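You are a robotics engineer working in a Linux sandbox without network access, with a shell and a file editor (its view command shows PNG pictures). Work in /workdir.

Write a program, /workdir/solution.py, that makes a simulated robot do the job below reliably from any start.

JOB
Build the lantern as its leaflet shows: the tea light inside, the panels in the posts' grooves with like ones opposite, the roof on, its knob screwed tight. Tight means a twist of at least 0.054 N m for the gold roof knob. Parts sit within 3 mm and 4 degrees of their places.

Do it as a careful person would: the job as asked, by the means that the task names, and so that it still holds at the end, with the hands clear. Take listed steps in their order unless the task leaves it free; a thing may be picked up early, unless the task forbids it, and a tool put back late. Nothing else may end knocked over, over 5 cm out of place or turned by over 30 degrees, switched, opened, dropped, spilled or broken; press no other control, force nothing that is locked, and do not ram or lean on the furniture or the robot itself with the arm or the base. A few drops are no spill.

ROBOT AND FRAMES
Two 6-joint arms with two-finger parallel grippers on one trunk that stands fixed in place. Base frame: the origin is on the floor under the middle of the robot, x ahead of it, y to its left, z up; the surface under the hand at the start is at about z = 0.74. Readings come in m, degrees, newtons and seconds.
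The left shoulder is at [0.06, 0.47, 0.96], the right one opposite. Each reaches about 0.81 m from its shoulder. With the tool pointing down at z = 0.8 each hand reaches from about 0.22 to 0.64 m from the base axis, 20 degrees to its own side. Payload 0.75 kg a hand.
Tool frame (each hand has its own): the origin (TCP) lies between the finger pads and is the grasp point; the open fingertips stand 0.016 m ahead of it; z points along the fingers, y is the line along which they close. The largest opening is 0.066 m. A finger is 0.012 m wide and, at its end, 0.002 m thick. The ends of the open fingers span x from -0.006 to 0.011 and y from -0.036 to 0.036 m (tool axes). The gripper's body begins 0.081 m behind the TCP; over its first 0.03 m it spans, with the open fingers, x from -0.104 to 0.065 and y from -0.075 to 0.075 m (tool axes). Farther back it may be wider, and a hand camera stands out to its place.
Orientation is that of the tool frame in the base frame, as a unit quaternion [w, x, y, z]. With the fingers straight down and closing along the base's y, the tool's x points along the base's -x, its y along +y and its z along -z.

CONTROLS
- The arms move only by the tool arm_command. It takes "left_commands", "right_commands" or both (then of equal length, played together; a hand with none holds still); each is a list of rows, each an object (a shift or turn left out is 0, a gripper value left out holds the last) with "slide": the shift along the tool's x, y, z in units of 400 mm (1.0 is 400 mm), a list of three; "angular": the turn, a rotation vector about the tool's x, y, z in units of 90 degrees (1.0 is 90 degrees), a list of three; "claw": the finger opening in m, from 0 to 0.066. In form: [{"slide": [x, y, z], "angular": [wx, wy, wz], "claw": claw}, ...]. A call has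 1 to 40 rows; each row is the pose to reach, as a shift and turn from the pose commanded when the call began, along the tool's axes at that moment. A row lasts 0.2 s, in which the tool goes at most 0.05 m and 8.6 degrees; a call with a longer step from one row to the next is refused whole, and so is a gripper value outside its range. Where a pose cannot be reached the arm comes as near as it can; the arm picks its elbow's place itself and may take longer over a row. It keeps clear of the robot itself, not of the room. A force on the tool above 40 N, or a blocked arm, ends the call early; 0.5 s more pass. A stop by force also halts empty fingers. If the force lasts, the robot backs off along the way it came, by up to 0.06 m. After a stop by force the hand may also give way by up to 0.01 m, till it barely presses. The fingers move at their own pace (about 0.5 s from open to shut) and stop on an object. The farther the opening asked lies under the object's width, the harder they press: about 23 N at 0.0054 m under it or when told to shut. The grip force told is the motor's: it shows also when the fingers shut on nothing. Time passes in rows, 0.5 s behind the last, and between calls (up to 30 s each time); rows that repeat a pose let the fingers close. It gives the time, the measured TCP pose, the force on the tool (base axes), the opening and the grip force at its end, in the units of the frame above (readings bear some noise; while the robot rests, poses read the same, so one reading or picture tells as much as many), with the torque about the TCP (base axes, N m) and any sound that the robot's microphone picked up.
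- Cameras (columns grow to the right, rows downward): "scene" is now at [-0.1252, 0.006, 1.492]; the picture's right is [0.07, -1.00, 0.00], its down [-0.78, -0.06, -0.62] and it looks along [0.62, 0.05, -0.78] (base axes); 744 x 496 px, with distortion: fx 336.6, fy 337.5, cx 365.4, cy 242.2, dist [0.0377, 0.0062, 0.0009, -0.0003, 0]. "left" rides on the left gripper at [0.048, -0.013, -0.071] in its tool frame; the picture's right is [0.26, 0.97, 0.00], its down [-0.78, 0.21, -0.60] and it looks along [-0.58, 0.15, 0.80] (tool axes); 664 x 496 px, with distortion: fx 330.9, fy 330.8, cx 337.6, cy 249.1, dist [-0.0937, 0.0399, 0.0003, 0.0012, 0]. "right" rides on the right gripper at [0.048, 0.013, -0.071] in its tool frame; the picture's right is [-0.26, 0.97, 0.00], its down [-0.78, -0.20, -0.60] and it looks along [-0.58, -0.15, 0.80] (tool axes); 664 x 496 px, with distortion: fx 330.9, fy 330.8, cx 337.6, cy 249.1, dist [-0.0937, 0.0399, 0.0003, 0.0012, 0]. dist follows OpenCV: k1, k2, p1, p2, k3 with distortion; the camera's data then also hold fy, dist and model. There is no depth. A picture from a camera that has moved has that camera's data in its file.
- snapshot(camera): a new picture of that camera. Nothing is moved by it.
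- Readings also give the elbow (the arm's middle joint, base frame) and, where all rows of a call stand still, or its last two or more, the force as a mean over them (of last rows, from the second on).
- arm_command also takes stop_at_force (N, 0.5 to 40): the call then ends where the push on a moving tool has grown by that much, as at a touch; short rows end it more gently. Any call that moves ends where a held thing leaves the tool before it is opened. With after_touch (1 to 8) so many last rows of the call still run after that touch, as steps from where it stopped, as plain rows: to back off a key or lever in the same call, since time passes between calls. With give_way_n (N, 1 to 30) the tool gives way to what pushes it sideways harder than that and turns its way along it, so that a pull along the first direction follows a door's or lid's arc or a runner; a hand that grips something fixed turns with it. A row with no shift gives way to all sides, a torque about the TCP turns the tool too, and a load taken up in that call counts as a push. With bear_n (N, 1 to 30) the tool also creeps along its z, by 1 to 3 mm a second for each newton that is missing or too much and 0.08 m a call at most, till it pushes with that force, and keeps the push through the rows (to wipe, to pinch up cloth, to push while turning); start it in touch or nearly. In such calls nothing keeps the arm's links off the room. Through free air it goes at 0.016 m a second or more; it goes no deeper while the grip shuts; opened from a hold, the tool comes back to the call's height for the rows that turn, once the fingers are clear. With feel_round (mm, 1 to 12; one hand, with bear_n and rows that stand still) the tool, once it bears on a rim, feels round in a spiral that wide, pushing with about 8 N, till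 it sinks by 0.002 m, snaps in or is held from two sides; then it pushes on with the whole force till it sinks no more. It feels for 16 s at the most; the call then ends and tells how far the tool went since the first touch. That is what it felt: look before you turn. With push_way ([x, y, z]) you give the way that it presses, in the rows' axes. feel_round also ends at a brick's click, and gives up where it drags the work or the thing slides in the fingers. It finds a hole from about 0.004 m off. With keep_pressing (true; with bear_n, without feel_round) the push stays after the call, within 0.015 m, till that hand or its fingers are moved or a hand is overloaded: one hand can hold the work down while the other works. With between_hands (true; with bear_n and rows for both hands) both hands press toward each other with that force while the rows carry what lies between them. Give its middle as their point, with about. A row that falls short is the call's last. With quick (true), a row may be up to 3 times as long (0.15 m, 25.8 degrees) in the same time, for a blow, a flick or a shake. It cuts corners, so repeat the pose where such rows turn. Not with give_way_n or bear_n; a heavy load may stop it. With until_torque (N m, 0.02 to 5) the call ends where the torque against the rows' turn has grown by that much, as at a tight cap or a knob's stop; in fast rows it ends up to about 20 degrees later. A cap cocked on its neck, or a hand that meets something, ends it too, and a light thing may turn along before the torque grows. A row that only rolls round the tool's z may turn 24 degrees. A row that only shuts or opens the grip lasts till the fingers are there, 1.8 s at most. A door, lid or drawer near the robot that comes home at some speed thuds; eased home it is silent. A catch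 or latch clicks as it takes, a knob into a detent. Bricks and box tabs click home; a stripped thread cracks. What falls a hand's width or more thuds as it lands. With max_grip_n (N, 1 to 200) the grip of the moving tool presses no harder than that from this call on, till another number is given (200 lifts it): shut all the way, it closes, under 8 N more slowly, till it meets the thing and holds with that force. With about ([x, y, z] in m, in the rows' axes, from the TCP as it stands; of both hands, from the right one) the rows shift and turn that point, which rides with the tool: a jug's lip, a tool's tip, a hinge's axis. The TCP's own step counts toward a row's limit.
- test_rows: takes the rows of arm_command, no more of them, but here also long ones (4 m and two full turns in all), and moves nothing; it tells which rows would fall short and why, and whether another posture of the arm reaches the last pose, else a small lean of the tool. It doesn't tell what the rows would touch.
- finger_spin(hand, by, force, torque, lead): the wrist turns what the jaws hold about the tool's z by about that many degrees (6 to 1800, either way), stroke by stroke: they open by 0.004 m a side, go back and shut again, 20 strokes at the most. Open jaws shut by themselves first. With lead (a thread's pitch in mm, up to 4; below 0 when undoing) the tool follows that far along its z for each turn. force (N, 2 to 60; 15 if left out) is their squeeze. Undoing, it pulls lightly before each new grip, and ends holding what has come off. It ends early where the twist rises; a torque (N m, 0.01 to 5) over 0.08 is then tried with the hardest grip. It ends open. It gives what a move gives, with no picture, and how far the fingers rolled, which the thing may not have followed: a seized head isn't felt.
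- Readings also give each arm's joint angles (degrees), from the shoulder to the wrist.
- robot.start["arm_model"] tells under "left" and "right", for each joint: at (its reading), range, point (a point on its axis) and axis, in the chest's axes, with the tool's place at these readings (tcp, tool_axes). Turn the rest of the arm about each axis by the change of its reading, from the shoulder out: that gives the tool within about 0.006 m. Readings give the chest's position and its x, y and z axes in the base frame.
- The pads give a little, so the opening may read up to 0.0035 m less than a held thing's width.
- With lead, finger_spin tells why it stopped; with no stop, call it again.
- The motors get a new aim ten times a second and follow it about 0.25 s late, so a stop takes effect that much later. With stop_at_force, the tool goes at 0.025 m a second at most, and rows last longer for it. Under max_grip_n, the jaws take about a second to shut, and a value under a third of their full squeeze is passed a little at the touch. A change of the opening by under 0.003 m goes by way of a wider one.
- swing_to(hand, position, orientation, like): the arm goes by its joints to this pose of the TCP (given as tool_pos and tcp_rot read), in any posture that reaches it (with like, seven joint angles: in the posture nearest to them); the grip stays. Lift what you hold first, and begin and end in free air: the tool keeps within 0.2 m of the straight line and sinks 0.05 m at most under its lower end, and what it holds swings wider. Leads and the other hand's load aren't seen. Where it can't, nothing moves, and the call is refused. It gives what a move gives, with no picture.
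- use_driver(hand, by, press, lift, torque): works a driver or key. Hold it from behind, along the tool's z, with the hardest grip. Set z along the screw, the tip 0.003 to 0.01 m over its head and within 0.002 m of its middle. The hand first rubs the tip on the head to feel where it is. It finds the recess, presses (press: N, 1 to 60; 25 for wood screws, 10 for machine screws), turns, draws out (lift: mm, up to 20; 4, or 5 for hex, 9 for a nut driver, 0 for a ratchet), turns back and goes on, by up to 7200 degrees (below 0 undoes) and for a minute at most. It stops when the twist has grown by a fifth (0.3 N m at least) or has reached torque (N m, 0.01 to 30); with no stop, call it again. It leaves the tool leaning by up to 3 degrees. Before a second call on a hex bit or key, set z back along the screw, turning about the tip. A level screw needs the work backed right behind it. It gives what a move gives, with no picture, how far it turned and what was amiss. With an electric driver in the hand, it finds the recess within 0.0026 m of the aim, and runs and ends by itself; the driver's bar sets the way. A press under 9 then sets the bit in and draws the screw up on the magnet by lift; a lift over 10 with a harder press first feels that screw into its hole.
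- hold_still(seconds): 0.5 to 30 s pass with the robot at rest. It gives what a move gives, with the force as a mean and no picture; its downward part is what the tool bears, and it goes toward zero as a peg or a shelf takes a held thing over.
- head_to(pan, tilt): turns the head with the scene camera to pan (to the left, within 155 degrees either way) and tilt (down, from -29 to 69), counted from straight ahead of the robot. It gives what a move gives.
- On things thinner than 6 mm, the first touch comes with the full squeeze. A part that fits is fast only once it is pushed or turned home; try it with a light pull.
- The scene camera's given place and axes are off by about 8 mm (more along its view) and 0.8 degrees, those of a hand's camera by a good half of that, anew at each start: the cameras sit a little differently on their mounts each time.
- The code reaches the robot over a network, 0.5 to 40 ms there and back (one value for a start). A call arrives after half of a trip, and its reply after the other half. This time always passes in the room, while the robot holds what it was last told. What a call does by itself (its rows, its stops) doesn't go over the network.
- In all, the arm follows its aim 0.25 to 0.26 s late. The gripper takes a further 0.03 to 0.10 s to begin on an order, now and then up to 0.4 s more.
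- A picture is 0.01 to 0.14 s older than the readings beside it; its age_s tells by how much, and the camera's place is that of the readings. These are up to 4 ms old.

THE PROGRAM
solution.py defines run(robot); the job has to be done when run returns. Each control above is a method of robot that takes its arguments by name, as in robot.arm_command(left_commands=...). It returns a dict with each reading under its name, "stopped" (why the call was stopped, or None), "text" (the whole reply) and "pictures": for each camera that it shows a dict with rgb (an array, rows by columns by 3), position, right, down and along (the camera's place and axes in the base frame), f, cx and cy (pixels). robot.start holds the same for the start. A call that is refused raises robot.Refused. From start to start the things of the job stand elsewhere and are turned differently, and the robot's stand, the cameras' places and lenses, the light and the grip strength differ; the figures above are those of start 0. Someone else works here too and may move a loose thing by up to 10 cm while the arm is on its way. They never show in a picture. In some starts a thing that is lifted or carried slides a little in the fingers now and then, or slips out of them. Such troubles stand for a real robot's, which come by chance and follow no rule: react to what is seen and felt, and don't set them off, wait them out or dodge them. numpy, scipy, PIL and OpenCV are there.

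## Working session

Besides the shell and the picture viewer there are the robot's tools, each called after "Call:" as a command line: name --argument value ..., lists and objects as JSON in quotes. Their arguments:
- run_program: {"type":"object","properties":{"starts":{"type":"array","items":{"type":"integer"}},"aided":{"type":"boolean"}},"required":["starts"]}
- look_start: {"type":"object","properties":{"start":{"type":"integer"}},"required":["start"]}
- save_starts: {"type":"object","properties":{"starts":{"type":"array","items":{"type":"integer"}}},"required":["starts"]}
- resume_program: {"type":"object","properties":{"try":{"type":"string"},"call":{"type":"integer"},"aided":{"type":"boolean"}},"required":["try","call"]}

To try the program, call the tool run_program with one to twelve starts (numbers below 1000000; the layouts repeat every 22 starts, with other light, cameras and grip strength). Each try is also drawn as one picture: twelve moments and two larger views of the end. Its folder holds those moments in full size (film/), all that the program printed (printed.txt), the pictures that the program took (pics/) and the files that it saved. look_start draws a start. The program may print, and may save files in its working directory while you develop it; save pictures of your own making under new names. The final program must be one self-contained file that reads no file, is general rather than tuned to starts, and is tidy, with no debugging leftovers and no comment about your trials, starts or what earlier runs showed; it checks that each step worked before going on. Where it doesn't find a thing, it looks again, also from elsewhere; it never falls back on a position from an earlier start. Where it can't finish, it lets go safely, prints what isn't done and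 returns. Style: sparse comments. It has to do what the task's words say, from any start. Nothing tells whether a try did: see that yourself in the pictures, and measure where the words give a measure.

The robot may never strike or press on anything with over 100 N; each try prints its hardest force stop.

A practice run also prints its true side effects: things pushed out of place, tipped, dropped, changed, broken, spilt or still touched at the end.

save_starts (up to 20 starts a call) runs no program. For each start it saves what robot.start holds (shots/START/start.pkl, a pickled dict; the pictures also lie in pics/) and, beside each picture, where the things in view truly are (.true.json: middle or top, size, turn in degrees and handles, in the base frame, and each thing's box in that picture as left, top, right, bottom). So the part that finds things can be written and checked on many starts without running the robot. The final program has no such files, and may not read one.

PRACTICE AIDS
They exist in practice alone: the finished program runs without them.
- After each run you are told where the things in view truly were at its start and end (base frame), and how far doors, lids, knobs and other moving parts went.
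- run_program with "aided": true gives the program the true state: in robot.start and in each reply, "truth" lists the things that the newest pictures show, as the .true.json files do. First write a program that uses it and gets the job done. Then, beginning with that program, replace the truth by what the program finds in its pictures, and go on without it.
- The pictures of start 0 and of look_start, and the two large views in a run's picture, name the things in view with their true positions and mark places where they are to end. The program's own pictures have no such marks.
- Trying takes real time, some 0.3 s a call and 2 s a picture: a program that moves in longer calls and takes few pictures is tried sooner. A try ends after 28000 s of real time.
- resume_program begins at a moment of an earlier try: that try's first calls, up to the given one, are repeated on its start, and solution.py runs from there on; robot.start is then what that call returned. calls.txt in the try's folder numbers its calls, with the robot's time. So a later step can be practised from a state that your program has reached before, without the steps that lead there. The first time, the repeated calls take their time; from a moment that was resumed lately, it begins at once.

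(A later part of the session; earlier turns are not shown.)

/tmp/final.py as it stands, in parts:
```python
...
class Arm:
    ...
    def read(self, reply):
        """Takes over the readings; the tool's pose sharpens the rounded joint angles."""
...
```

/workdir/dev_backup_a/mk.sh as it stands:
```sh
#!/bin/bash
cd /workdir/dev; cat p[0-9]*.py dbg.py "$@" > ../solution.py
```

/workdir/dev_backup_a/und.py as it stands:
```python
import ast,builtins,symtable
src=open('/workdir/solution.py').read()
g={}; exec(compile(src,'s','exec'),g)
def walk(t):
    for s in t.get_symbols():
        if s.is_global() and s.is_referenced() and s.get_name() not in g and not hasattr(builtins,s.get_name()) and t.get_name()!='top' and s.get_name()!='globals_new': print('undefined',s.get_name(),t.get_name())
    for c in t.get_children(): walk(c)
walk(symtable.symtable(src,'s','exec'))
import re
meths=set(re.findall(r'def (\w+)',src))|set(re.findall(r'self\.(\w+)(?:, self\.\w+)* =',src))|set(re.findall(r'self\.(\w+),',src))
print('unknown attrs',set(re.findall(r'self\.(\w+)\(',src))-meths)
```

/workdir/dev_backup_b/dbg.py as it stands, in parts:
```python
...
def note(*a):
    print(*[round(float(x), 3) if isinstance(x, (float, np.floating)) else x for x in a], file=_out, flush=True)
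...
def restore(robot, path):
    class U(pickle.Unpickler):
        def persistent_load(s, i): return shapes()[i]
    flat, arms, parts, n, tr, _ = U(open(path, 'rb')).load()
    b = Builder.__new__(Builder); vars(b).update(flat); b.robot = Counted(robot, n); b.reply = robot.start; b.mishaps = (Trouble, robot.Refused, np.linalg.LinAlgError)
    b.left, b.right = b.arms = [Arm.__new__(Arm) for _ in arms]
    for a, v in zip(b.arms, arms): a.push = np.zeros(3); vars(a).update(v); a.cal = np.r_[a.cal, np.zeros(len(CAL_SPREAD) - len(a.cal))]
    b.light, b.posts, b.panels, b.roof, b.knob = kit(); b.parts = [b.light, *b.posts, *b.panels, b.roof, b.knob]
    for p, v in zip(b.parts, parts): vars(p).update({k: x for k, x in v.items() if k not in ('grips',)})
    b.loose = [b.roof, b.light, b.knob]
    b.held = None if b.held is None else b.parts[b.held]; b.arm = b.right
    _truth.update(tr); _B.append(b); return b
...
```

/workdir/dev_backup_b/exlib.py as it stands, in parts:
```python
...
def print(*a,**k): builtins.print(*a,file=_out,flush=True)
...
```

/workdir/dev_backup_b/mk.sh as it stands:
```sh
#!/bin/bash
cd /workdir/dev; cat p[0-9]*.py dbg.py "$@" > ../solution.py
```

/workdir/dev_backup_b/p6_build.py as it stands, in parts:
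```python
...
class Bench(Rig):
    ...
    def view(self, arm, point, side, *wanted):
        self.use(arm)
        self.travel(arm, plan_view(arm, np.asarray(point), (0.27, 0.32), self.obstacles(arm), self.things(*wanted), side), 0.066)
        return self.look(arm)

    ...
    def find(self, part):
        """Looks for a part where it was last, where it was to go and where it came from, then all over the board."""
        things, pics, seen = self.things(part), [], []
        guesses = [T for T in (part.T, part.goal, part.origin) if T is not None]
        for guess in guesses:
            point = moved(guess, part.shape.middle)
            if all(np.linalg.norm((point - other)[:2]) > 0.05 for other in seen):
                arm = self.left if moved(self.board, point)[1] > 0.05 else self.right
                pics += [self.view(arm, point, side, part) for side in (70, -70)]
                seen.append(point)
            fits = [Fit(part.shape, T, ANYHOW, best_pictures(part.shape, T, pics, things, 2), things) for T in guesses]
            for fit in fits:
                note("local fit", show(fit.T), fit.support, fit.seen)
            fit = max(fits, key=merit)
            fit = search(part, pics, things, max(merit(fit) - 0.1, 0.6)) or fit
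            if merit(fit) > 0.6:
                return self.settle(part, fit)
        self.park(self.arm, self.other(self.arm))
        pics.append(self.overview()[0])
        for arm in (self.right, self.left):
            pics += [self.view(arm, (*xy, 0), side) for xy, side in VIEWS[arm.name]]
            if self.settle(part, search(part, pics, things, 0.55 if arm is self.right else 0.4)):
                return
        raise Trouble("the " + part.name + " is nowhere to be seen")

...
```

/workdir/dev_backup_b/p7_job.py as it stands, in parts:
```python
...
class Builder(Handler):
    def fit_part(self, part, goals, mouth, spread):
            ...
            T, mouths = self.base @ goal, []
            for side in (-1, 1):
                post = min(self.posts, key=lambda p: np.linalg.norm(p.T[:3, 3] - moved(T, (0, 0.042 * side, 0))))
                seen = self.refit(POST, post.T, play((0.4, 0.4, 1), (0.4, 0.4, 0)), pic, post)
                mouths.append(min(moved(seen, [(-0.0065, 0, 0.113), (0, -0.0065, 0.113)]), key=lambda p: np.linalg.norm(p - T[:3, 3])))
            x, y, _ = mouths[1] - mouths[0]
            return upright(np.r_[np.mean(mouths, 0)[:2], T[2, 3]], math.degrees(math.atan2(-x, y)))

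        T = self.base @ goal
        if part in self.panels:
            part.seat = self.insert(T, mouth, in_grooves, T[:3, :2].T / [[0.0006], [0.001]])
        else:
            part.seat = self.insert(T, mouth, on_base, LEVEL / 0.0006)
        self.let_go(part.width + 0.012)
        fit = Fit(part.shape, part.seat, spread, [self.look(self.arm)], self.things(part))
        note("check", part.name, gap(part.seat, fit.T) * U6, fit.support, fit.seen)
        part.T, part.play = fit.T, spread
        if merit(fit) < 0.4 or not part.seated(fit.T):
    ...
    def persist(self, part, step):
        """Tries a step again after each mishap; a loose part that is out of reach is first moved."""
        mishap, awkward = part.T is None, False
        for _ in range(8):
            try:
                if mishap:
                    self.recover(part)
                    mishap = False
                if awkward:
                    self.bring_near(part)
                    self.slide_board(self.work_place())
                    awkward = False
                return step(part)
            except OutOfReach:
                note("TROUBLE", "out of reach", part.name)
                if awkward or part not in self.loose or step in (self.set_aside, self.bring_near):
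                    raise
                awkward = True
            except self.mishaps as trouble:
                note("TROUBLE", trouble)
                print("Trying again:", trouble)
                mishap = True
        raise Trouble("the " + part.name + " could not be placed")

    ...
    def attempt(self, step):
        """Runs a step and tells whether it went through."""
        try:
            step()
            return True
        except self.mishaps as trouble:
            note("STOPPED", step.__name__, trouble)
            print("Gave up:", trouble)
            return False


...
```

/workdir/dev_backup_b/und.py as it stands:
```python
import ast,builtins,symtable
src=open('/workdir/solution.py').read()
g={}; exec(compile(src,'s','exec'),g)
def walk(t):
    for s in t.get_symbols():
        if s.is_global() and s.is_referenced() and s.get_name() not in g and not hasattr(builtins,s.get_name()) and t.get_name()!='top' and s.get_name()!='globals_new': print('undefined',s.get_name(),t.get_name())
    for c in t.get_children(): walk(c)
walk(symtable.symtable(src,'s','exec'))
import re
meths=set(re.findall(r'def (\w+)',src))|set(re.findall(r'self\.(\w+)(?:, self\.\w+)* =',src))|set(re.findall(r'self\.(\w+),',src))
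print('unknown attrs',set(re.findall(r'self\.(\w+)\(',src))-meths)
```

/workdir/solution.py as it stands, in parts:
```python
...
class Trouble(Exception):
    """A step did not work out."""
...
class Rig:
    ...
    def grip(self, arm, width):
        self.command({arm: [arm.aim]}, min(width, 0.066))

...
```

```bash
cd /workdir/dev; python3 - <<'E'
import glob,re,numpy as np
for f in sorted(glob.glob('/workdir/runs/0[34]*/out.txt')):
    L=open(f).read().split('\n'); part=None
    for i,l in enumerate(L):
        if l.startswith('plan'):
            part=l.split()[2]; P=np.array(l.split('[')[1].split(']')[0].split(),float)
        m=re.match(r'close fit \[(.*?)\] (\S+)',l)
        if m and float(m[2])<0.45:
            nx=[x for x in L[i:i+40] if x.startswith('found')][:1]
            print(f.split('/')[-2],part,P[:2],m[2],nx)
E
```

```text
032_start1 panel [ 60.32 270.5 ] 0.385 ['found panel [ 59.42 269.86  -0.49   0.01   4.03] 0.962']
032_start6 post [ -90.13 -294.68] 0.428 ['found post [ -89.67 -294.63    1.3    -0.67    0.1 ] 0.618']
032_start6 post [ -89.67 -294.63] 0.375 []
037_start28 roof [-35.05 258.91] 0.197 ['found roof [  6.07 167.88   0.    24.87   0.  ] 0.945']
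039_start72 roof [-35.05 259.08] 0.097 ['found roof [-20.28 174.69   0.    24.94   0.  ] 0.95']
```

```bash
cd /workdir/dev; python3 - <<'E'
def rep(f,a,b):
    s=open(f).read(); assert s.count(a)==1,(f,a); open(f,'w').write(s.replace(a,b))
rep('p7_job.py',"        T = self.base @ goal\n        if part in self.panels:","        T = part.seat = self.base @ goal\n        if part in self.panels:")
rep('p6_build.py',"pics += [self.view(arm, point, side, part) for side in (70, -70)]","pics += [self.view(arm, point, side * arm.sign, part) for side in (70, -20)]")
rep('p4_rig.py',"(Trouble, robot.Refused, np.linalg.LinAlgError)","(Trouble, robot.Refused, ValueError, cv2.error)")
rep('p7_job.py',"""        except self.mishaps as trouble:
            note("STOPPED\"""","""        except Exception as trouble:
            note("STOPPED\"""")
E
cat e14.py; sed -n 1,60p dbg.py | cut -c1-160
```

```text
_run = run
_init = Builder.__init__
def _hook(s, robot): _init(s, robot); _B.append(s)
Builder.__init__ = _hook
def run(robot):
    try: _run(Counted(robot))
    except Exception:
        import traceback; note(traceback.format_exc()); raise


import os, pickle
np.set_printoptions(precision=2, suppress=True, linewidth=220)
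_out = open('out.txt', 'w') if 'runs' in os.getcwd() else None
_n = [0]; _truth = {}
U6 = np.array([57.3] * 3 + [1e3] * 3)
def show(T): return np.r_[T[:3, 3] * 1e3, yaw_of(T), tilt_of(T)]
def note(*a):
    print(*[round(float(x), 3) if isinstance(x, (float, np.floating)) else x for x in a], file=_out, flush=True)
def keep(pic, arm, reply):
    if _out is None: return
    _n[0] += 1
    d = {k: v for k, v in vars(pic).items() if k in ('K', 'dist', 'T', 'told', 'placed')}
    d['png'] = cv2.imencode('.png', pic.rgb)[1]; d['truth'] = reply.get('truth'); d['name'] = 'scene'
    if arm: d.update(name=arm.name, q=arm.q, cal=arm.cal, mount=arm.mount(), tool=arm.tool(), width=arm.width)
    pic.number = _n[0]; pic.truth = d['truth']
    note('  pic', _n[0])
    with open('pic%03d.pkl' % _n[0], 'wb') as f: pickle.dump(d, f)
    if d['truth'] and arm and _B: tell(d['truth'])
_B = []
def hear(reply):
    extra = [l for l in reply["text"].split("\n") if l and not l.startswith(("left_", "right_", "chest", "head", "time_s")) and "joints allow a turn" not in l]
    if extra and extra != _truth.get('extra'): note("  HEAR", reply['time_s'], reply["stopped"], extra)
    _truth['extra'] = extra
def tell(truth):
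    b = _B[0]; base = [t for t in truth if t['name'] == 'lantern base']
    if base: _truth['base'] = base[0]
    if 'base' not in _truth: return
    B = upright(np.array(_truth['base']['centre']) - [0, 0, 0.009], _truth['base']['yaw'] + 90); s = ''
    for t in truth:
        p = moved(inv(B), t['centre']) * 1e3
        if np.abs(p[:2]).max() < 70 and any(n in t['name'] for n in ('light', 'post', 'panel', 'roof', 'knob')):
            line = '%s(%.0f %.0f z%.0f y%.0f t%.0f) ' % (t['name'].split()[-1], p[0], p[1], (t['foot_top_z'][0] - 0.752) * 1e3, t['yaw'] - _truth['base']['yaw']
            if line not in _truth.setdefault('seen', set()): s += line; _truth['seen'].add(line)
    if s: note('    TRUE', s)
class Counted:
    def __init__(s, robot, n=0): s.r, s.n, s.start, s.Refused = robot, n, robot.start, robot.Refused
    def __getattr__(s, k):
        def call(**a):
            s.n += 1; return getattr(s.r, k)(**a)
        return call
def shapes(): return [POST, LIGHT, ROOF, KNOB, *PANELS.values()]
def save(b, tag):
    d = {k: v for k, v in vars(b).items() if k not in ('robot', 'pictures', 'reply', 'mishaps')}
    class P(pickle.Pickler):
        def persistent_id(s, o): return shapes().index(o) if isinstance(o, Shape) else None
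        def reducer_override(s, o): return (globals_new, (type(o).__name__,), vars(o)) if isinstance(o, (Arm, Part)) and 0 else NotImplemented
    flat = dict(d); arms = [vars(a) for a in b.arms]; parts = [vars(p) for p in b.parts]
    for k in ('left', 'right', 'arms', 'arm', 'light', 'posts', 'panels', 'roof', 'knob', 'parts', 'loose'): flat.pop(k, None)
    flat['held'] = b.parts.index(b.held) if b.held else None
    with open('state_%s.pkl' % tag, 'wb') as f: P(f).dump((flat, arms, parts, b.robot.n, dict(_truth), b.robot.start['arm_model'] if 'arm_model' in b.robot.star
    note('=== state', tag, 'call', b.robot.n, 't', b.reply['time_s'])
def restore(robot, path):
    class U(pickle.Unpickler):
        def persistent_load(s, i): return shapes()[i]
    flat, arms, parts, n, tr, _ = U(open(path, 'rb')).load()
    b = Builder.__new__(Builder); vars(b).update(flat); b.robot = Counted(robot, n); b.reply = robot.start; b.mishaps = (Trouble, robot.Refused, np.linalg.LinAl
    b.left, b.right = b.arms = [Arm.__new__(Arm) for _ in arms]
    for a, v in zip(b.arms, arms): a.push = np.zeros(3); vars(a).update(v); a.cal = np.r_[a.cal, np.zeros(len(CAL_SPREAD) - len(a.cal))]
```

```bash
cd /workdir/dev; cat > e16.py <<'E'

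PLAN = {'112': [('enters', 'tea light', 0), ('enters', 'post', 1), ('sinks', 'panel', 0), ('enters', 'panel', 2), ('enters', 'roof', 0)],
        '145': [('pick', 'tea light', 0), ('pick', 'post', 1), ('pick', 'panel', 1), ('pick', 'knob', 0)],
        '147': [('enters', 'post', 0), ('enters', 'post', 3), ('enters', 'panel', 1), ('enters', 'panel', 3), ('stud', 'knob', 0)]}
_plan = PLAN.get(os.getcwd().split('start')[-1].strip('/'), [])
def _drop(s, where):
    part = s.held
    if part is None: return
    key = (where, part.name, sum(p.done for p in s.parts if p.name == part.name))
    if key in _plan:
        _plan.remove(key); note('DROP', key)
        s.grip(s.arm, part.width + 0.008); s.grip(s.arm, 0)
        raise Trouble('test drop')
def _before(name, where):
    f = getattr(Builder, name)
    def g(s, *a, **k): _drop(s, where); return f(s, *a, **k)
    setattr(Builder, name, g)
def _after(name, where):
    f = getattr(Builder, name)
    def g(s, *a, **k):
        r = f(s, *a, **k); _drop(s, where); return r
    setattr(Builder, name, g)
_before('enters', 'enters'); _before('sinks', 'sinks'); _after('pick', 'pick'); _before('roll', 'stud')
E
./mk.sh e14.py e16.py; python3 und.py; grep -n "getcwd" /workdir/solution.py | cut -c1-100
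```

```text
unknown attrs set()
1852:_out = open('out.txt', 'w') if 'runs' in os.getcwd() else None
1927:_plan = PLAN.get(os.getcwd().split('start')[-1].strip('/'), [])
```

Call:
run_program --starts '[112,145,147]' --aided true

```text
start 112: the program ran to its end; ended at 847 s after 631 calls; force stops 0; side effects: none; picture: runs/044_start112/film.png
truly, at the start (base frame, m): battery tea light middle [0.607, 0.207, 0.771], turned 91.0 degrees; grooved corner post middle [0.36, -0.175, 0.809], turned 0.0 degrees; grooved corner post middle [0.36, -0.225, 0.809], turned 0.0 degrees; grooved corner post middle [0.36, -0.275, 0.809], turned 90.0 degrees; grooved corner post middle [0.36, -0.325, 0.809], turned -90.0 degrees; white snowflake panel middle [0.549, 0.12, 0.8], turned -90.0 degrees; red star panel middle [0.509, -0.3, 0.8], turned -90.0 degrees; white snowflake panel middle [0.549, -0.18, 0.8], turned -90.0 degrees; red star panel middle [0.509, 0.24, 0.8], turned -90.0 degrees; lantern roof middle [0.378, 0.288, 0.781], turned -132.0 degrees; gold roof knob middle [0.372, 0.123, 0.767], turned -35.0 degrees; blue project board middle [0.45, -0.03, 0.754], turned -90.0 degrees; lantern base middle [0.49, -0.03, 0.761], turned -90.0 degrees; lantern leaflet middle [0.768, -0.133, 0.873], turned -80.0 degrees; address label middle [0.576, 0.41, 0.815], turned -90.0 degrees
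truly, at the end (base frame, m): grooved corner post middle [0.438, -0.095, 0.813], turned -178.0 degrees; grooved corner post middle [0.438, -0.011, 0.813], turned 91.0 degrees; grooved corner post middle [0.522, -0.011, 0.813], turned 2.0 degrees; white snowflake panel middle [0.438, -0.054, 0.818], turned -89.0 degrees; red star panel middle [0.48, -0.011, 0.818], turned -180.0 degrees; lantern roof middle [0.48, -0.053, 0.893], turned -178.0 degrees; gold roof knob middle [0.48, -0.053, 0.93], turned -152.0 degrees; red mailer right front ear middle [0.325, 0.545, 0.741], turned to -0.0 degrees (shut 90.0, open 0.0); red mailer front wall middle [0.324, 0.66, 0.741], turned to 0.0 degrees (shut 90.0, open 0.0); red mailer right outer wall middle [0.41, 0.537, 0.741], turned to -0.0 degrees (shut 90.0, open 0.0); red mailer right wall top middle [0.41, 0.504, 0.741], turned to 0.0 degrees (shut 90.0, open 0.0); red mailer right inner wall middle [0.41, 0.472, 0.741], turned to 0.0 degrees (shut 90.0, open 0.0); red mailer middle [0.41, 0.66, 0.741], turned -90.0 degrees; red mailer right back ear middle [0.495, 0.545, 0.741], turned to 0.0 degrees (shut 90.0, open 0.0); red mailer left front ear middle [0.325, 0.775, 0.741], turned to -0.0 degrees (shut 90.0, open 0.0); red mailer back wall middle [0.496, 0.66, 0.741], turned to -0.0 degrees (shut 90.0, open 0.0)
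truly, parts that move: red mailer right front ear turns from 90 (shut) to 0 (open) degrees: -0 at the start, -0 to -0 on the way, -0 at the end; red mailer front wall turns from 90 (shut) to 0 (open) degrees: 0 at the start, 0 to 0 on the way, 0 at the end; red mailer right outer wall turns from 90 (shut) to 0 (open) degrees: -0 at the start, -0 to -0 on the way, -0 at the end; red mailer right wall top turns from 90 (shut) to 0 (open) degrees: 0 at the start, 0 to 0 on the way, 0 at the end; red mailer right inner wall turns from 90 (shut) to 0 (open) degrees: 0 at the start, 0 to 0 on the way, 0 at the end; red mailer right back ear turns from 90 (shut) to 0 (open) degrees: 0 at the start, 0 to 0 on the way, 0 at the end; red mailer left front ear turns from 90 (shut) to 0 (open) degrees: -0 at the start, -0 to -0 on the way, -0 at the end; red mailer back wall turns from 90 (shut) to 0 (open) degrees: -0 at the start, -0 to -0 on the way, -0 at the end
Trying again: test drop
Trying again: test drop
Trying again: test drop
Trying again: the panel is not in its place
Trying again: test drop
Trying again: the panel is not in its place
Trying again: test drop
The lantern is built.

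start 145: the program ran to its end; ended at 671 s after 359 calls; force stops 0; side effects: none; picture: runs/044_start145/film.png
truly, at the start (base frame, m): battery tea light middle [0.452, 0.144, 0.771], turned 34.0 degrees; grooved corner post middle [0.41, -0.225, 0.809], turned 0.0 degrees; grooved corner post middle [0.41, -0.275, 0.809], turned 0.0 degrees; grooved corner post middle [0.41, -0.325, 0.809], turned 90.0 degrees; grooved corner post middle [0.41, -0.375, 0.809], turned -90.0 degrees; white snowflake panel middle [0.599, 0.07, 0.8], turned -90.0 degrees; red star panel middle [0.559, -0.35, 0.8], turned -90.0 degrees; white snowflake panel middle [0.599, -0.23, 0.8], turned -90.0 degrees; red star panel middle [0.559, 0.19, 0.8], turned -90.0 degrees; lantern roof middle [0.432, 0.262, 0.781], turned -28.0 degrees; gold roof knob middle [0.482, -0.203, 0.767], turned 159.0 degrees; blue project board middle [0.5, -0.08, 0.754], turned -90.0 degrees; lantern base middle [0.54, -0.08, 0.761], turned -90.0 degrees
truly, at the end (base frame, m): battery tea light middle [0.533, -0.096, 0.783], turned 63.0 degrees; grooved corner post middle [0.491, -0.137, 0.813], turned -180.0 degrees; grooved corner post middle [0.564, -0.169, 0.773], turned -90.0 degrees; grooved corner post middle [0.404, -0.341, 0.809], turned 90.0 degrees; grooved corner post middle [0.404, -0.391, 0.809], turned -90.0 degrees; white snowflake panel middle [0.588, 0.055, 0.8], turned -90.0 degrees; red star panel middle [0.552, -0.365, 0.8], turned -90.0 degrees; white snowflake panel middle [0.59, -0.245, 0.8], turned -90.0 degrees; red star panel middle [0.548, 0.174, 0.8], turned -90.0 degrees; lantern roof middle [0.426, 0.244, 0.781], turned -27.0 degrees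; gold roof knob middle [0.475, -0.219, 0.767], turned 159.0 degrees; red mailer front wall middle [0.374, 0.61, 0.741], turned to 0.0 degrees (shut 90.0, open 0.0); red mailer right front ear middle [0.375, 0.495, 0.741], turned to -0.0 degrees (shut 90.0, open 0.0); red mailer middle [0.46, 0.61, 0.741], turned -90.0 degrees; red mailer left front ear middle [0.375, 0.725, 0.741], turned to -0.0 degrees (shut 90.0, open 0.0); red mailer right outer wall middle [0.46, 0.487, 0.741], turned to -0.0 degrees (shut 90.0, open 0.0)
truly, parts that move: red mailer front wall turns from 90 (shut) to 0 (open) degrees: 0 at the start, 0 to 0 on the way, 0 at the end; red mailer right front ear turns from 90 (shut) to 0 (open) degrees: -0 at the start, -0 to -0 on the way, -0 at the end; red mailer right outer wall turns from 90 (shut) to 0 (open) degrees: -0 at the start, -0 to -0 on the way, -0 at the end; red mailer left front ear turns from 90 (shut) to 0 (open) degrees: -0 at the start, -0 to -0 on the way, -0 at the end; red mailer right inner wall turns from 90 (shut) to 0 (open) degrees: 0 at the start, 0 to 0 on the way, 0 at the end; red mailer right wall top turns from 90 (shut) to 0 (open) degrees: 0 at the start, 0 to 0 on the way, 0 at the end; red mailer right back ear turns from 90 (shut) to 0 (open) degrees: 0 at the start, 0 to 0 on the way, 0 at the end
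Trying again: test drop
Trying again: test drop
Trying again: a move ended early: stopped in row 19 (right hand): the held thing left the tool; the commanded pose is now the measured one
Trying again: the post is nowhere to be seen
Trying again: the post is nowhere to be seen
Trying again: the post is nowhere to be seen
Trying again: the post is nowhere to be seen
Trying again: the post is nowhere to be seen
Trying again: the post is nowhere to be seen
Gave up: the post could not be placed
Not in place: post, post, post, panel, panel, panel, panel, roof, knob

start 147: the program ran to its end; ended at 787 s after 584 calls; force stops 0; side effects: none; picture: runs/044_start147/film.png
truly, at the start (base frame, m): battery tea light middle [0.568, 0.275, 0.771], turned -128.0 degrees; grooved corner post middle [0.36, -0.125, 0.809], turned 0.0 degrees; grooved corner post middle [0.36, -0.175, 0.809], turned 0.0 degrees; grooved corner post middle [0.36, -0.225, 0.809], turned 90.0 degrees; grooved corner post middle [0.36, -0.275, 0.809], turned -90.0 degrees; white snowflake panel middle [0.549, 0.17, 0.8], turned -90.0 degrees; red star panel middle [0.509, -0.25, 0.8], turned -90.0 degrees; white snowflake panel middle [0.549, -0.13, 0.8], turned -90.0 degrees; red star panel middle [0.509, 0.29, 0.8], turned -90.0 degrees; lantern roof middle [0.321, 0.354, 0.78], turned -176.0 degrees; gold roof knob middle [0.418, -0.242, 0.767], turned -53.0 degrees; blue project board middle [0.45, 0.02, 0.754], turned -90.0 degrees; lantern base middle [0.49, 0.02, 0.761], turned -90.0 degrees; lantern leaflet middle [0.737, 0.017, 0.873], turned -90.0 degrees
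truly, at the end (base frame, m): grooved corner post middle [0.438, -0.038, 0.813], turned -180.0 degrees; grooved corner post middle [0.439, 0.046, 0.813], turned 90.0 degrees; grooved corner post middle [0.523, 0.046, 0.813], turned 0.0 degrees; white snowflake panel middle [0.438, 0.004, 0.818], turned -90.0 degrees; red star panel middle [0.481, 0.046, 0.818], turned 180.0 degrees; lantern roof middle [0.481, 0.004, 0.892], turned -180.0 degrees; gold roof knob middle [0.481, 0.004, 0.93], turned 51.0 degrees; red mailer right front ear middle [0.325, 0.595, 0.741], turned to -0.0 degrees (shut 90.0, open 0.0); red mailer right wall top middle [0.41, 0.554, 0.741], turned to 0.0 degrees (shut 90.0, open 0.0); red mailer right outer wall middle [0.41, 0.587, 0.741], turned to -0.0 degrees (shut 90.0, open 0.0); red mailer right inner wall middle [0.41, 0.522, 0.741], turned to 0.0 degrees (shut 90.0, open 0.0); red mailer front wall middle [0.324, 0.71, 0.741], turned to 0.0 degrees (shut 90.0, open 0.0); red mailer middle [0.41, 0.71, 0.741], turned -90.0 degrees; red mailer right back ear middle [0.495, 0.595, 0.741], turned to 0.0 degrees (shut 90.0, open 0.0); address label middle [0.576, 0.46, 0.815], turned -90.0 degrees; red mailer back wall middle [0.496, 0.71, 0.741], turned to -0.0 degrees (shut 90.0, open 0.0)
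truly, parts that move: red mailer right front ear turns from 90 (shut) to 0 (open) degrees: -0 at the start, -0 to -0 on the way, -0 at the end; red mailer right wall top turns from 90 (shut) to 0 (open) degrees: 0 at the start, 0 to 0 on the way, 0 at the end; red mailer right outer wall turns from 90 (shut) to 0 (open) degrees: -0 at the start, -0 to -0 on the way, -0 at the end; red mailer right inner wall turns from 90 (shut) to 0 (open) degrees: 0 at the start, 0 to 0 on the way, 0 at the end; red mailer front wall turns from 90 (shut) to 0 (open) degrees: 0 at the start, 0 to 0 on the way, 0 at the end; red mailer right back ear turns from 90 (shut) to 0 (open) degrees: 0 at the start, 0 to 0 on the way, 0 at the end; red mailer back wall turns from 90 (shut) to 0 (open) degrees: -0 at the start, -0 to -0 on the way, -0 at the end
Trying again: test drop
Trying again: test drop
Trying again: test drop
Trying again: test drop
Trying again: test drop
The lantern is built.
```

```bash
cd /workdir/dev; cp final_v1.txt /workdir/solution.py; cd ../runs; grep -E "DROP|TROUBLE|^found|local fit|=== state" 044_start112/out.txt | sed -n '12,80p' | cut -c1-100 | grep -v "0\.[0-3][0-9]* [0-9.]*$"; echo; awk '/DROP.*post/{f=1} f' 044_start145/out.txt | grep -v "pic\|look right\|look left" | head -42 | cut -c1-150
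```

```text
=== state survey call 26 t 57.8
found tea light [-89.93  -1.01   0.   -60.     0.  ] 0.946
=== state in call 75 t 153.2
DROP ('enters', 'tea light', 0)
TROUBLE test drop
local fit [  40.06    0.6    12.06 -149.22    0.74] 0.841 142.686
local fit [  40.07    0.56   12.11 -149.13    0.72] 0.855 143.495
found tea light [  40.07    0.56   12.11 -149.13    0.72] 0.855
=== state light1 call 106 t 195.4
=== state post2 call 143 t 242.0
DROP ('enters', 'post', 1)
TROUBLE test drop
=== state post3 call 225 t 332.3
=== state post4 call 251 t 364.4
=== state post5 call 278 t 399.2
DROP ('sinks', 'panel', 0)
TROUBLE test drop
local fit [-0.13 -0.73 18.14 -0.21  1.35] 0.942 155.369
local fit [-0.07  0.9  18.22 -0.21  1.4 ] 0.939 154.329
found panel [-0.13 -0.73 18.14 -0.21  1.35] 0.942
=== state panel6 call 318 t 443.3
TROUBLE the panel is not in its place
local fit [83.98  0.57 17.64 -0.12  0.6 ] 0.968 107.871
local fit [83.32  0.73 17.6  -0.12  0.28] 0.979 106.305
found panel [83.32  0.73 17.6  -0.12  0.28] 0.979
=== state panel7 call 354 t 484.0
DROP ('enters', 'panel', 2)
TROUBLE test drop
local fit [ 39.23 -43.62  -0.61  89.92   0.77] 0.523 144.152
local fit [ 39.58 -39.95  18.01  89.83   1.  ] 0.849 158.741
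found panel [ 39.58 -39.95  18.01  89.83   1.  ] 0.849
=== state panel8 call 390 t 526.4
TROUBLE the panel is not in its place
local fit [ 40.11  43.86  18.13 -90.2    0.9 ] 0.771 147.299
local fit [ 39.75  43.56  18.13 -90.23   0.73] 0.769 150.288
found panel [ 40.11  43.86  18.13 -90.2    0.9 ] 0.771
=== state panel9 call 428 t 585.4
DROP ('enters', 'roof', 0)
TROUBLE test drop
=== state roof10 call 476 t 634.4
=== state knob11 call 609 t 801.6
=== state back call 631 t 846.6

TROUBLE test drop
  HEAR 228.1 stopped in row 19 (right hand): the held thing left the tool; the commanded pose is now the measured one ['stopped in row 19 (right hand)
TROUBLE a move ended early: stopped in row 19 (right hand): the held thing left the tool; the commanded pose is now the measured one
    TRUE light(0 -1 z12 y63 t0) post(-42 -42 z5 y-180 t0) 
local fit [-4.92 17.02  4.47 88.55  7.24] 0.127 210.321
local fit [-0.72 43.97  4.6  91.1   2.84] 0.055 240.428
local fit [ -97.39 -195.16    5.67   -3.15    2.9 ] 0.181 170.873
   place post [  35. -105.] 0.433
   place post [ 50. -90.] 0.346
   place post [101. -75.] 0.339
   place post [164.  96.] 0.282
     fit [  35.15 -101.87    0.      0.      0.  ] 0.177 99.474
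     fit [ 52.   -86.39   0.     0.     0.  ] 0.026 143.591
     fit [100.56 -74.5    0.     0.     0.  ] 0.027 263.39
     fit [165.41  95.7    0.     0.     0.  ] 0.053 177.422
     fit [153.87  93.85  -4.05  -1.92  50.55] 0.056 187.589
local fit [-4.92 17.02  4.47 88.55  7.24] 0.127 210.321
local fit [-0.72 43.97  4.6  91.1   2.84] 0.055 240.428
local fit [ -97.39 -195.16    5.67   -3.15    2.9 ] 0.181 170.873
   place post [  35. -105.] 0.433
   place post [ 50. -90.] 0.346
   place post [101. -75.] 0.339
   place post [164.  96.] 0.282
     fit [  35.15 -101.87    0.      0.      0.  ] 0.177 99.474
     fit [ 52.   -86.39   0.     0.     0.  ] 0.026 143.591
     fit [100.56 -74.5    0.     0.     0.  ] 0.027 263.39
     fit [165.41  95.7    0.     0.     0.  ] 0.053 177.422
     fit [153.87  93.85  -4.05  -1.92  50.55] 0.056 187.589
local fit [-4.92 17.02  4.47 88.55  7.24] 0.127 210.321
local fit [-0.72 43.97  4.6  91.1   2.84] 0.055 240.428
local fit [ -96.54 -196.99    2.18   -4.09    4.12] 0.158 251.844
   place post [  38. -108.] 0.514
   place post [ 56. -87.] 0.373
   place post [ 47. -96.] 0.331
   place post [ 164. -201.] 0.329
     fit [  41.48 -111.28    0.      0.      0.  ] 0.122 301.003
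     fit [ 60.49 -82.32   0.     0.     0.  ] 0.058 312.009
     fit [ 49.4  -92.63   0.     0.     0.  ] 0.051 331.261
     fit [ 168.53 -198.61    0.      0.      0.  ] 0.069 124.47
     fit [ 157.53 -200.2    -1.66    1.29   50.52] 0.014 115.572
board 0.55 0.566 369.79 [ 0.42 -0.27  0.75] 0.042 0.254
   place post [  38. -108.] 0.546
```

```bash
cd /workdir/dev; python3 strip.py /workdir/solution.py; diff final_v1.txt /workdir/solution.py; cp /workdir/solution.py final_v2.txt; grep -n "#" /workdir/solution.py | grep -v -- "# ----" | cut -c1-170
```

```text
unused attr open 640
1805 lines; longest [132, 133, 135, 135, 136, 136, 137, 140]
929c929
<         self.mishaps = (Trouble, robot.Refused, np.linalg.LinAlgError)
---
>         self.mishaps = (Trouble, robot.Refused, ValueError, cv2.error)
1260c1260
<                 pics += [self.view(arm, point, side, part) for side in (70, -70)]
---
>                 pics += [self.view(arm, point, side * arm.sign, part) for side in (70, -20)]
1607c1607
<         T = self.base @ goal
---
>         T = part.seat = self.base @ goal
1791c1791
<         except self.mishaps as trouble:
---
>         except Exception as trouble:
18:# log(red / green) and log(blue / green) under neutral light, and how far shading spreads them
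125:        # the board, by far the bluest thing in the room, sets the white balance
280:# base turn and shift, joint offsets, camera mount turn and shift, flex of shoulder and elbow, the board's last slide
507:        # seen from outside, the first face lies to the left of the tangent
577:# what stands behind and beside the board's own place, and the robot's stand in the robot's frame
1139:# where the right shoulder is to stand to the board for the work; a longer pull would take the board's feet off the table
1144:# points of the board to look at, and the compass direction to look along
1472:        # a panel that catches turns in the fingers or tips a post before any force shows
1490:        # a panel seen edge-on tells its height poorly; it is checked once it is let go
```

Call:
run_program --starts '[210,211,212,213,214,215,216,217,218,219,220,221]'

```text
start 210: the program ran to its end; ended at 689 s after 497 calls; force stops 0; side effects: none; picture: runs/045_start210/film.png
truly, at the start (base frame, m): battery tea light middle [0.537, -0.238, 0.771], turned -143.0 degrees; grooved corner post middle [0.41, -0.275, 0.809], turned 0.0 degrees; grooved corner post middle [0.41, -0.325, 0.809], turned 0.0 degrees; grooved corner post middle [0.41, -0.375, 0.809], turned 90.0 degrees; grooved corner post middle [0.41, -0.425, 0.809], turned -90.0 degrees; white snowflake panel middle [0.599, 0.02, 0.8], turned -90.0 degrees; red star panel middle [0.559, -0.4, 0.8], turned -90.0 degrees; white snowflake panel middle [0.599, -0.28, 0.8], turned -90.0 degrees; red star panel middle [0.559, 0.14, 0.8], turned -90.0 degrees; lantern roof middle [0.377, -0.115, 0.781], turned 141.0 degrees; gold roof knob middle [0.347, -0.25, 0.767], turned 151.0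 degrees; blue project board middle [0.5, -0.13, 0.754], turned -90.0 degrees; lantern base middle [0.54, -0.13, 0.761], turned -90.0 degrees; address label middle [0.626, 0.31, 0.815], turned -90.0 degrees; red mailer right inner wall middle [0.46, 0.372, 0.741], turned to 0.0 degrees (shut 90.0, open 0.0)
truly, at the end (base frame, m): grooved corner post middle [0.49, -0.192, 0.813], turned -179.0 degrees; grooved corner post middle [0.49, -0.108, 0.813], turned 91.0 degrees; grooved corner post middle [0.573, -0.108, 0.813], turned 1.0 degrees; white snowflake panel middle [0.49, -0.151, 0.818], turned -89.0 degrees; red star panel middle [0.532, -0.108, 0.818], turned -180.0 degrees; lantern roof middle [0.532, -0.15, 0.892], turned 1.0 degrees; gold roof knob middle [0.532, -0.15, 0.93], turned -92.0 degrees; red mailer front wall middle [0.374, 0.56, 0.741], turned to 0.0 degrees (shut 90.0, open 0.0); red mailer left front ear middle [0.375, 0.675, 0.741], turned to -0.0 degrees (shut 90.0, open 0.0); red mailer right front ear middle [0.375, 0.445, 0.741], turned to -0.0 degrees (shut 90.0, open 0.0); red mailer middle [0.46, 0.56, 0.741], turned -90.0 degrees; red mailer left outer wall middle [0.46, 0.683, 0.741], turned to -0.0 degrees (shut 90.0, open 0.0); red mailer right outer wall middle [0.46, 0.437, 0.741], turned to -0.0 degrees (shut 90.0, open 0.0); red mailer right wall top middle [0.46, 0.404, 0.741], turned to 0.0 degrees (shut 90.0, open 0.0); red mailer back wall middle [0.546, 0.56, 0.741], turned to -0.0 degrees (shut 90.0, open 0.0); red mailer right inner wall middle [0.46, 0.372, 0.741], turned to 0.0 degrees (shut 90.0, open 0.0)
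truly, parts that move: red mailer right inner wall turns from 90 (shut) to 0 (open) degrees: 0 at the start, 0 to 0 on the way, 0 at the end; red mailer front wall turns from 90 (shut) to 0 (open) degrees: 0 at the start, 0 to 0 on the way, 0 at the end; red mailer right front ear turns from 90 (shut) to 0 (open) degrees: -0 at the start, -0 to -0 on the way, -0 at the end; red mailer left front ear turns from 90 (shut) to 0 (open) degrees: -0 at the start, -0 to -0 on the way, -0 at the end; red mailer right outer wall turns from 90 (shut) to 0 (open) degrees: -0 at the start, -0 to -0 on the way, -0 at the end; red mailer left outer wall turns from 90 (shut) to 0 (open) degrees: -0 at the start, -0 to -0 on the way, -0 at the end; red mailer right wall top turns from 90 (shut) to 0 (open) degrees: 0 at the start, 0 to 0 on the way, 0 at the end; red mailer right back ear turns from 90 (shut) to 0 (open) degrees: 0 at the start, 0 to 0 on the way, 0 at the end
The lantern is built.

start 211: the program ran to its end; ended at 768 s after 582 calls; force stops 0; side effects: none; picture: runs/045_start211/film.png
truly, at the start (base frame, m): battery tea light middle [0.452, 0.144, 0.771], turned 34.0 degrees; grooved corner post middle [0.41, -0.225, 0.809], turned 0.0 degrees; grooved corner post middle [0.41, -0.275, 0.809], turned 0.0 degrees; grooved corner post middle [0.41, -0.325, 0.809], turned 90.0 degrees; grooved corner post middle [0.41, -0.375, 0.809], turned -90.0 degrees; white snowflake panel middle [0.599, 0.07, 0.8], turned -90.0 degrees; red star panel middle [0.559, -0.35, 0.8], turned -90.0 degrees; white snowflake panel middle [0.599, -0.23, 0.8], turned -90.0 degrees; red star panel middle [0.559, 0.19, 0.8], turned -90.0 degrees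; lantern roof middle [0.432, 0.262, 0.781], turned -28.0 degrees; gold roof knob middle [0.482, -0.203, 0.767], turned 159.0 degrees; blue project board middle [0.5, -0.08, 0.754], turned -90.0 degrees; lantern base middle [0.54, -0.08, 0.761], turned -90.0 degrees
truly, at the end (base frame, m): grooved corner post middle [0.487, -0.136, 0.813], turned 179.0 degrees; grooved corner post middle [0.488, -0.052, 0.813], turned 89.0 degrees; grooved corner post middle [0.572, -0.053, 0.813], turned 0.0 degrees; white snowflake panel middle [0.487, -0.094, 0.818], turned -91.0 degrees; red star panel middle [0.53, -0.052, 0.818], turned 179.0 degrees; lantern roof middle [0.529, -0.095, 0.892], turned -90.0 degrees; gold roof knob middle [0.529, -0.095, 0.93], turned 80.0 degrees; red mailer front wall middle [0.374, 0.61, 0.741], turned to 0.0 degrees (shut 90.0, open 0.0); red mailer right front ear middle [0.375, 0.495, 0.741], turned to -0.0 degrees (shut 90.0, open 0.0); red mailer middle [0.46, 0.61, 0.741], turned -90.0 degrees; red mailer left front ear middle [0.375, 0.725, 0.741], turned to -0.0 degrees (shut 90.0, open 0.0); red mailer right outer wall middle [0.46, 0.487, 0.741], turned to -0.0 degrees (shut 90.0, open 0.0); red mailer right wall top middle [0.46, 0.454, 0.741], turned to 0.0 degrees (shut 90.0, open 0.0); red mailer right inner wall middle [0.46, 0.422, 0.741], turned to 0.0 degrees (shut 90.0, open 0.0); red mailer left outer wall middle [0.46, 0.733, 0.741], turned to -0.0 degrees (shut 90.0, open 0.0); red mailer back wall middle [0.546, 0.61, 0.741], turned to -0.0 degrees (shut 90.0, open 0.0)
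truly, parts that move: red mailer front wall turns from 90 (shut) to 0 (open) degrees: 0 at the start, 0 to 0 on the way, 0 at the end; red mailer right front ear turns from 90 (shut) to 0 (open) degrees: -0 at the start, -0 to -0 on the way, -0 at the end; red mailer right outer wall turns from 90 (shut) to 0 (open) degrees: -0 at the start, -0 to -0 on the way, -0 at the end; red mailer right wall top turns from 90 (shut) to 0 (open) degrees: 0 at the start, 0 to 0 on the way, 0 at the end; red mailer left front ear turns from 90 (shut) to 0 (open) degrees: -0 at the start, -0 to -0 on the way, -0 at the end; red mailer right inner wall turns from 90 (shut) to 0 (open) degrees: 0 at the start, 0 to 0 on the way, 0 at the end; red mailer right back ear turns from 90 (shut) to 0 (open) degrees: 0 at the start, 0 to 0 on the way, 0 at the end; red mailer left outer wall turns from 90 (shut) to 0 (open) degrees: -0 at the start, -0 to -0 on the way, -0 at the end
The lantern is built.

start 212: the program ran to its end; ended at 919 s after 708 calls; force stops 1, the hardest at 42 N; side effects: none; picture: runs/045_start212/film.png
truly, at the start (base frame, m): battery tea light middle [0.355, 0.319, 0.771], turned -77.0 degrees; grooved corner post middle [0.41, -0.125, 0.809], turned 0.0 degrees; grooved corner post middle [0.41, -0.175, 0.809], turned 0.0 degrees; grooved corner post middle [0.41, -0.225, 0.809], turned 90.0 degrees; grooved corner post middle [0.41, -0.275, 0.809], turned -90.0 degrees; white snowflake panel middle [0.599, 0.17, 0.8], turned -90.0 degrees; red star panel middle [0.559, -0.25, 0.8], turned -90.0 degrees; white snowflake panel middle [0.599, -0.13, 0.8], turned -90.0 degrees; red star panel middle [0.559, 0.29, 0.8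], turned -90.0 degrees; lantern roof middle [0.474, 0.278, 0.781], turned -105.0 degrees; gold roof knob middle [0.338, -0.268, 0.767], turned -111.0 degrees; blue project board middle [0.5, 0.02, 0.754], turned -90.0 degrees; lantern base middle [0.54, 0.02, 0.761], turned -90.0 degrees
truly, at the end (base frame, m): grooved corner post middle [0.488, -0.041, 0.813], turned 179.0 degrees; grooved corner post middle [0.489, 0.043, 0.813], turned 90.0 degrees; grooved corner post middle [0.573, 0.043, 0.813], turned -1.0 degrees; white snowflake panel middle [0.488, 0.001, 0.818], turned -91.0 degrees; red star panel middle [0.531, 0.043, 0.818], turned 179.0 degrees; lantern roof middle [0.53, 0.0, 0.892], turned -90.0 degrees; gold roof knob middle [0.53, 0.0, 0.93], turned 27.0 degrees; red mailer right front ear middle [0.375, 0.595, 0.741], turned to -0.0 degrees (shut 90.0, open 0.0); red mailer right wall top middle [0.46, 0.554, 0.741], turned to 0.0 degrees (shut 90.0, open 0.0); red mailer right outer wall middle [0.46, 0.587, 0.741], turned to -0.0 degrees (shut 90.0, open 0.0); red mailer front wall middle [0.374, 0.71, 0.741], turned to 0.0 degrees (shut 90.0, open 0.0); red mailer right inner wall middle [0.46, 0.522, 0.741], turned to 0.0 degrees (shut 90.0, open 0.0); red mailer middle [0.46, 0.71, 0.741], turned -90.0 degrees; red mailer right back ear middle [0.545, 0.595, 0.741], turned to 0.0 degrees (shut 90.0, open 0.0); red mailer left front ear middle [0.375, 0.825, 0.741], turned to -0.0 degrees (shut 90.0, open 0.0); address label middle [0.626, 0.46, 0.815], turned -90.0 degrees
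truly, parts that move: red mailer right front ear turns from 90 (shut) to 0 (open) degrees: -0 at the start, -0 to -0 on the way, -0 at the end; red mailer right wall top turns from 90 (shut) to 0 (open) degrees: 0 at the start, 0 to 0 on the way, 0 at the end; red mailer right outer wall turns from 90 (shut) to 0 (open) degrees: -0 at the start, -0 to -0 on the way, -0 at the end; red mailer right inner wall turns from 90 (shut) to 0 (open) degrees: 0 at the start, 0 to 0 on the way, 0 at the end; red mailer front wall turns from 90 (shut) to 0 (open) degrees: 0 at the start, 0 to 0 on the way, 0 at the end; red mailer right back ear turns from 90 (shut) to 0 (open) degrees: 0 at the start, 0 to 0 on the way, 0 at the end; red mailer left front ear turns from 90 (shut) to 0 (open) degrees: -0 at the start, -0 to -0 on the way, -0 at the end
Trying again: a move ended early: stopped in row 7 (right hand): the force on the tool passed its limit at 42 N (the readings are from after the stop); the commanded pose is now the measured one
The lantern is built.

start 213: the program ran to its end; ended at 1298 s after 797 calls; force stops 0; side effects: none; picture: runs/045_start213/film.png
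truly, at the start (base frame, m): battery tea light middle [0.568, 0.275, 0.771], turned -128.0 degrees; grooved corner post middle [0.36, -0.125, 0.809], turned 0.0 degrees; grooved corner post middle [0.36, -0.175, 0.809], turned 0.0 degrees; grooved corner post middle [0.36, -0.225, 0.809], turned 90.0 degrees; grooved corner post middle [0.36, -0.275, 0.809], turned -90.0 degrees; white snowflake panel middle [0.549, 0.17, 0.8], turned -90.0 degrees; red star panel middle [0.509, -0.25, 0.8], turned -90.0 degrees; white snowflake panel middle [0.549, -0.13, 0.8], turned -90.0 degrees; red star panel middle [0.509, 0.29, 0.8], turned -90.0 degrees; lantern roof middle [0.321, 0.354, 0.78], turned -176.0 degrees; gold roof knob middle [0.418, -0.242, 0.767], turned -53.0 degrees; blue project board middle [0.45, 0.02, 0.754], turned -90.0 degrees; lantern base middle [0.49, 0.02, 0.761], turned -90.0 degrees; lantern leaflet middle [0.737, 0.017, 0.873], turned -90.0 degrees
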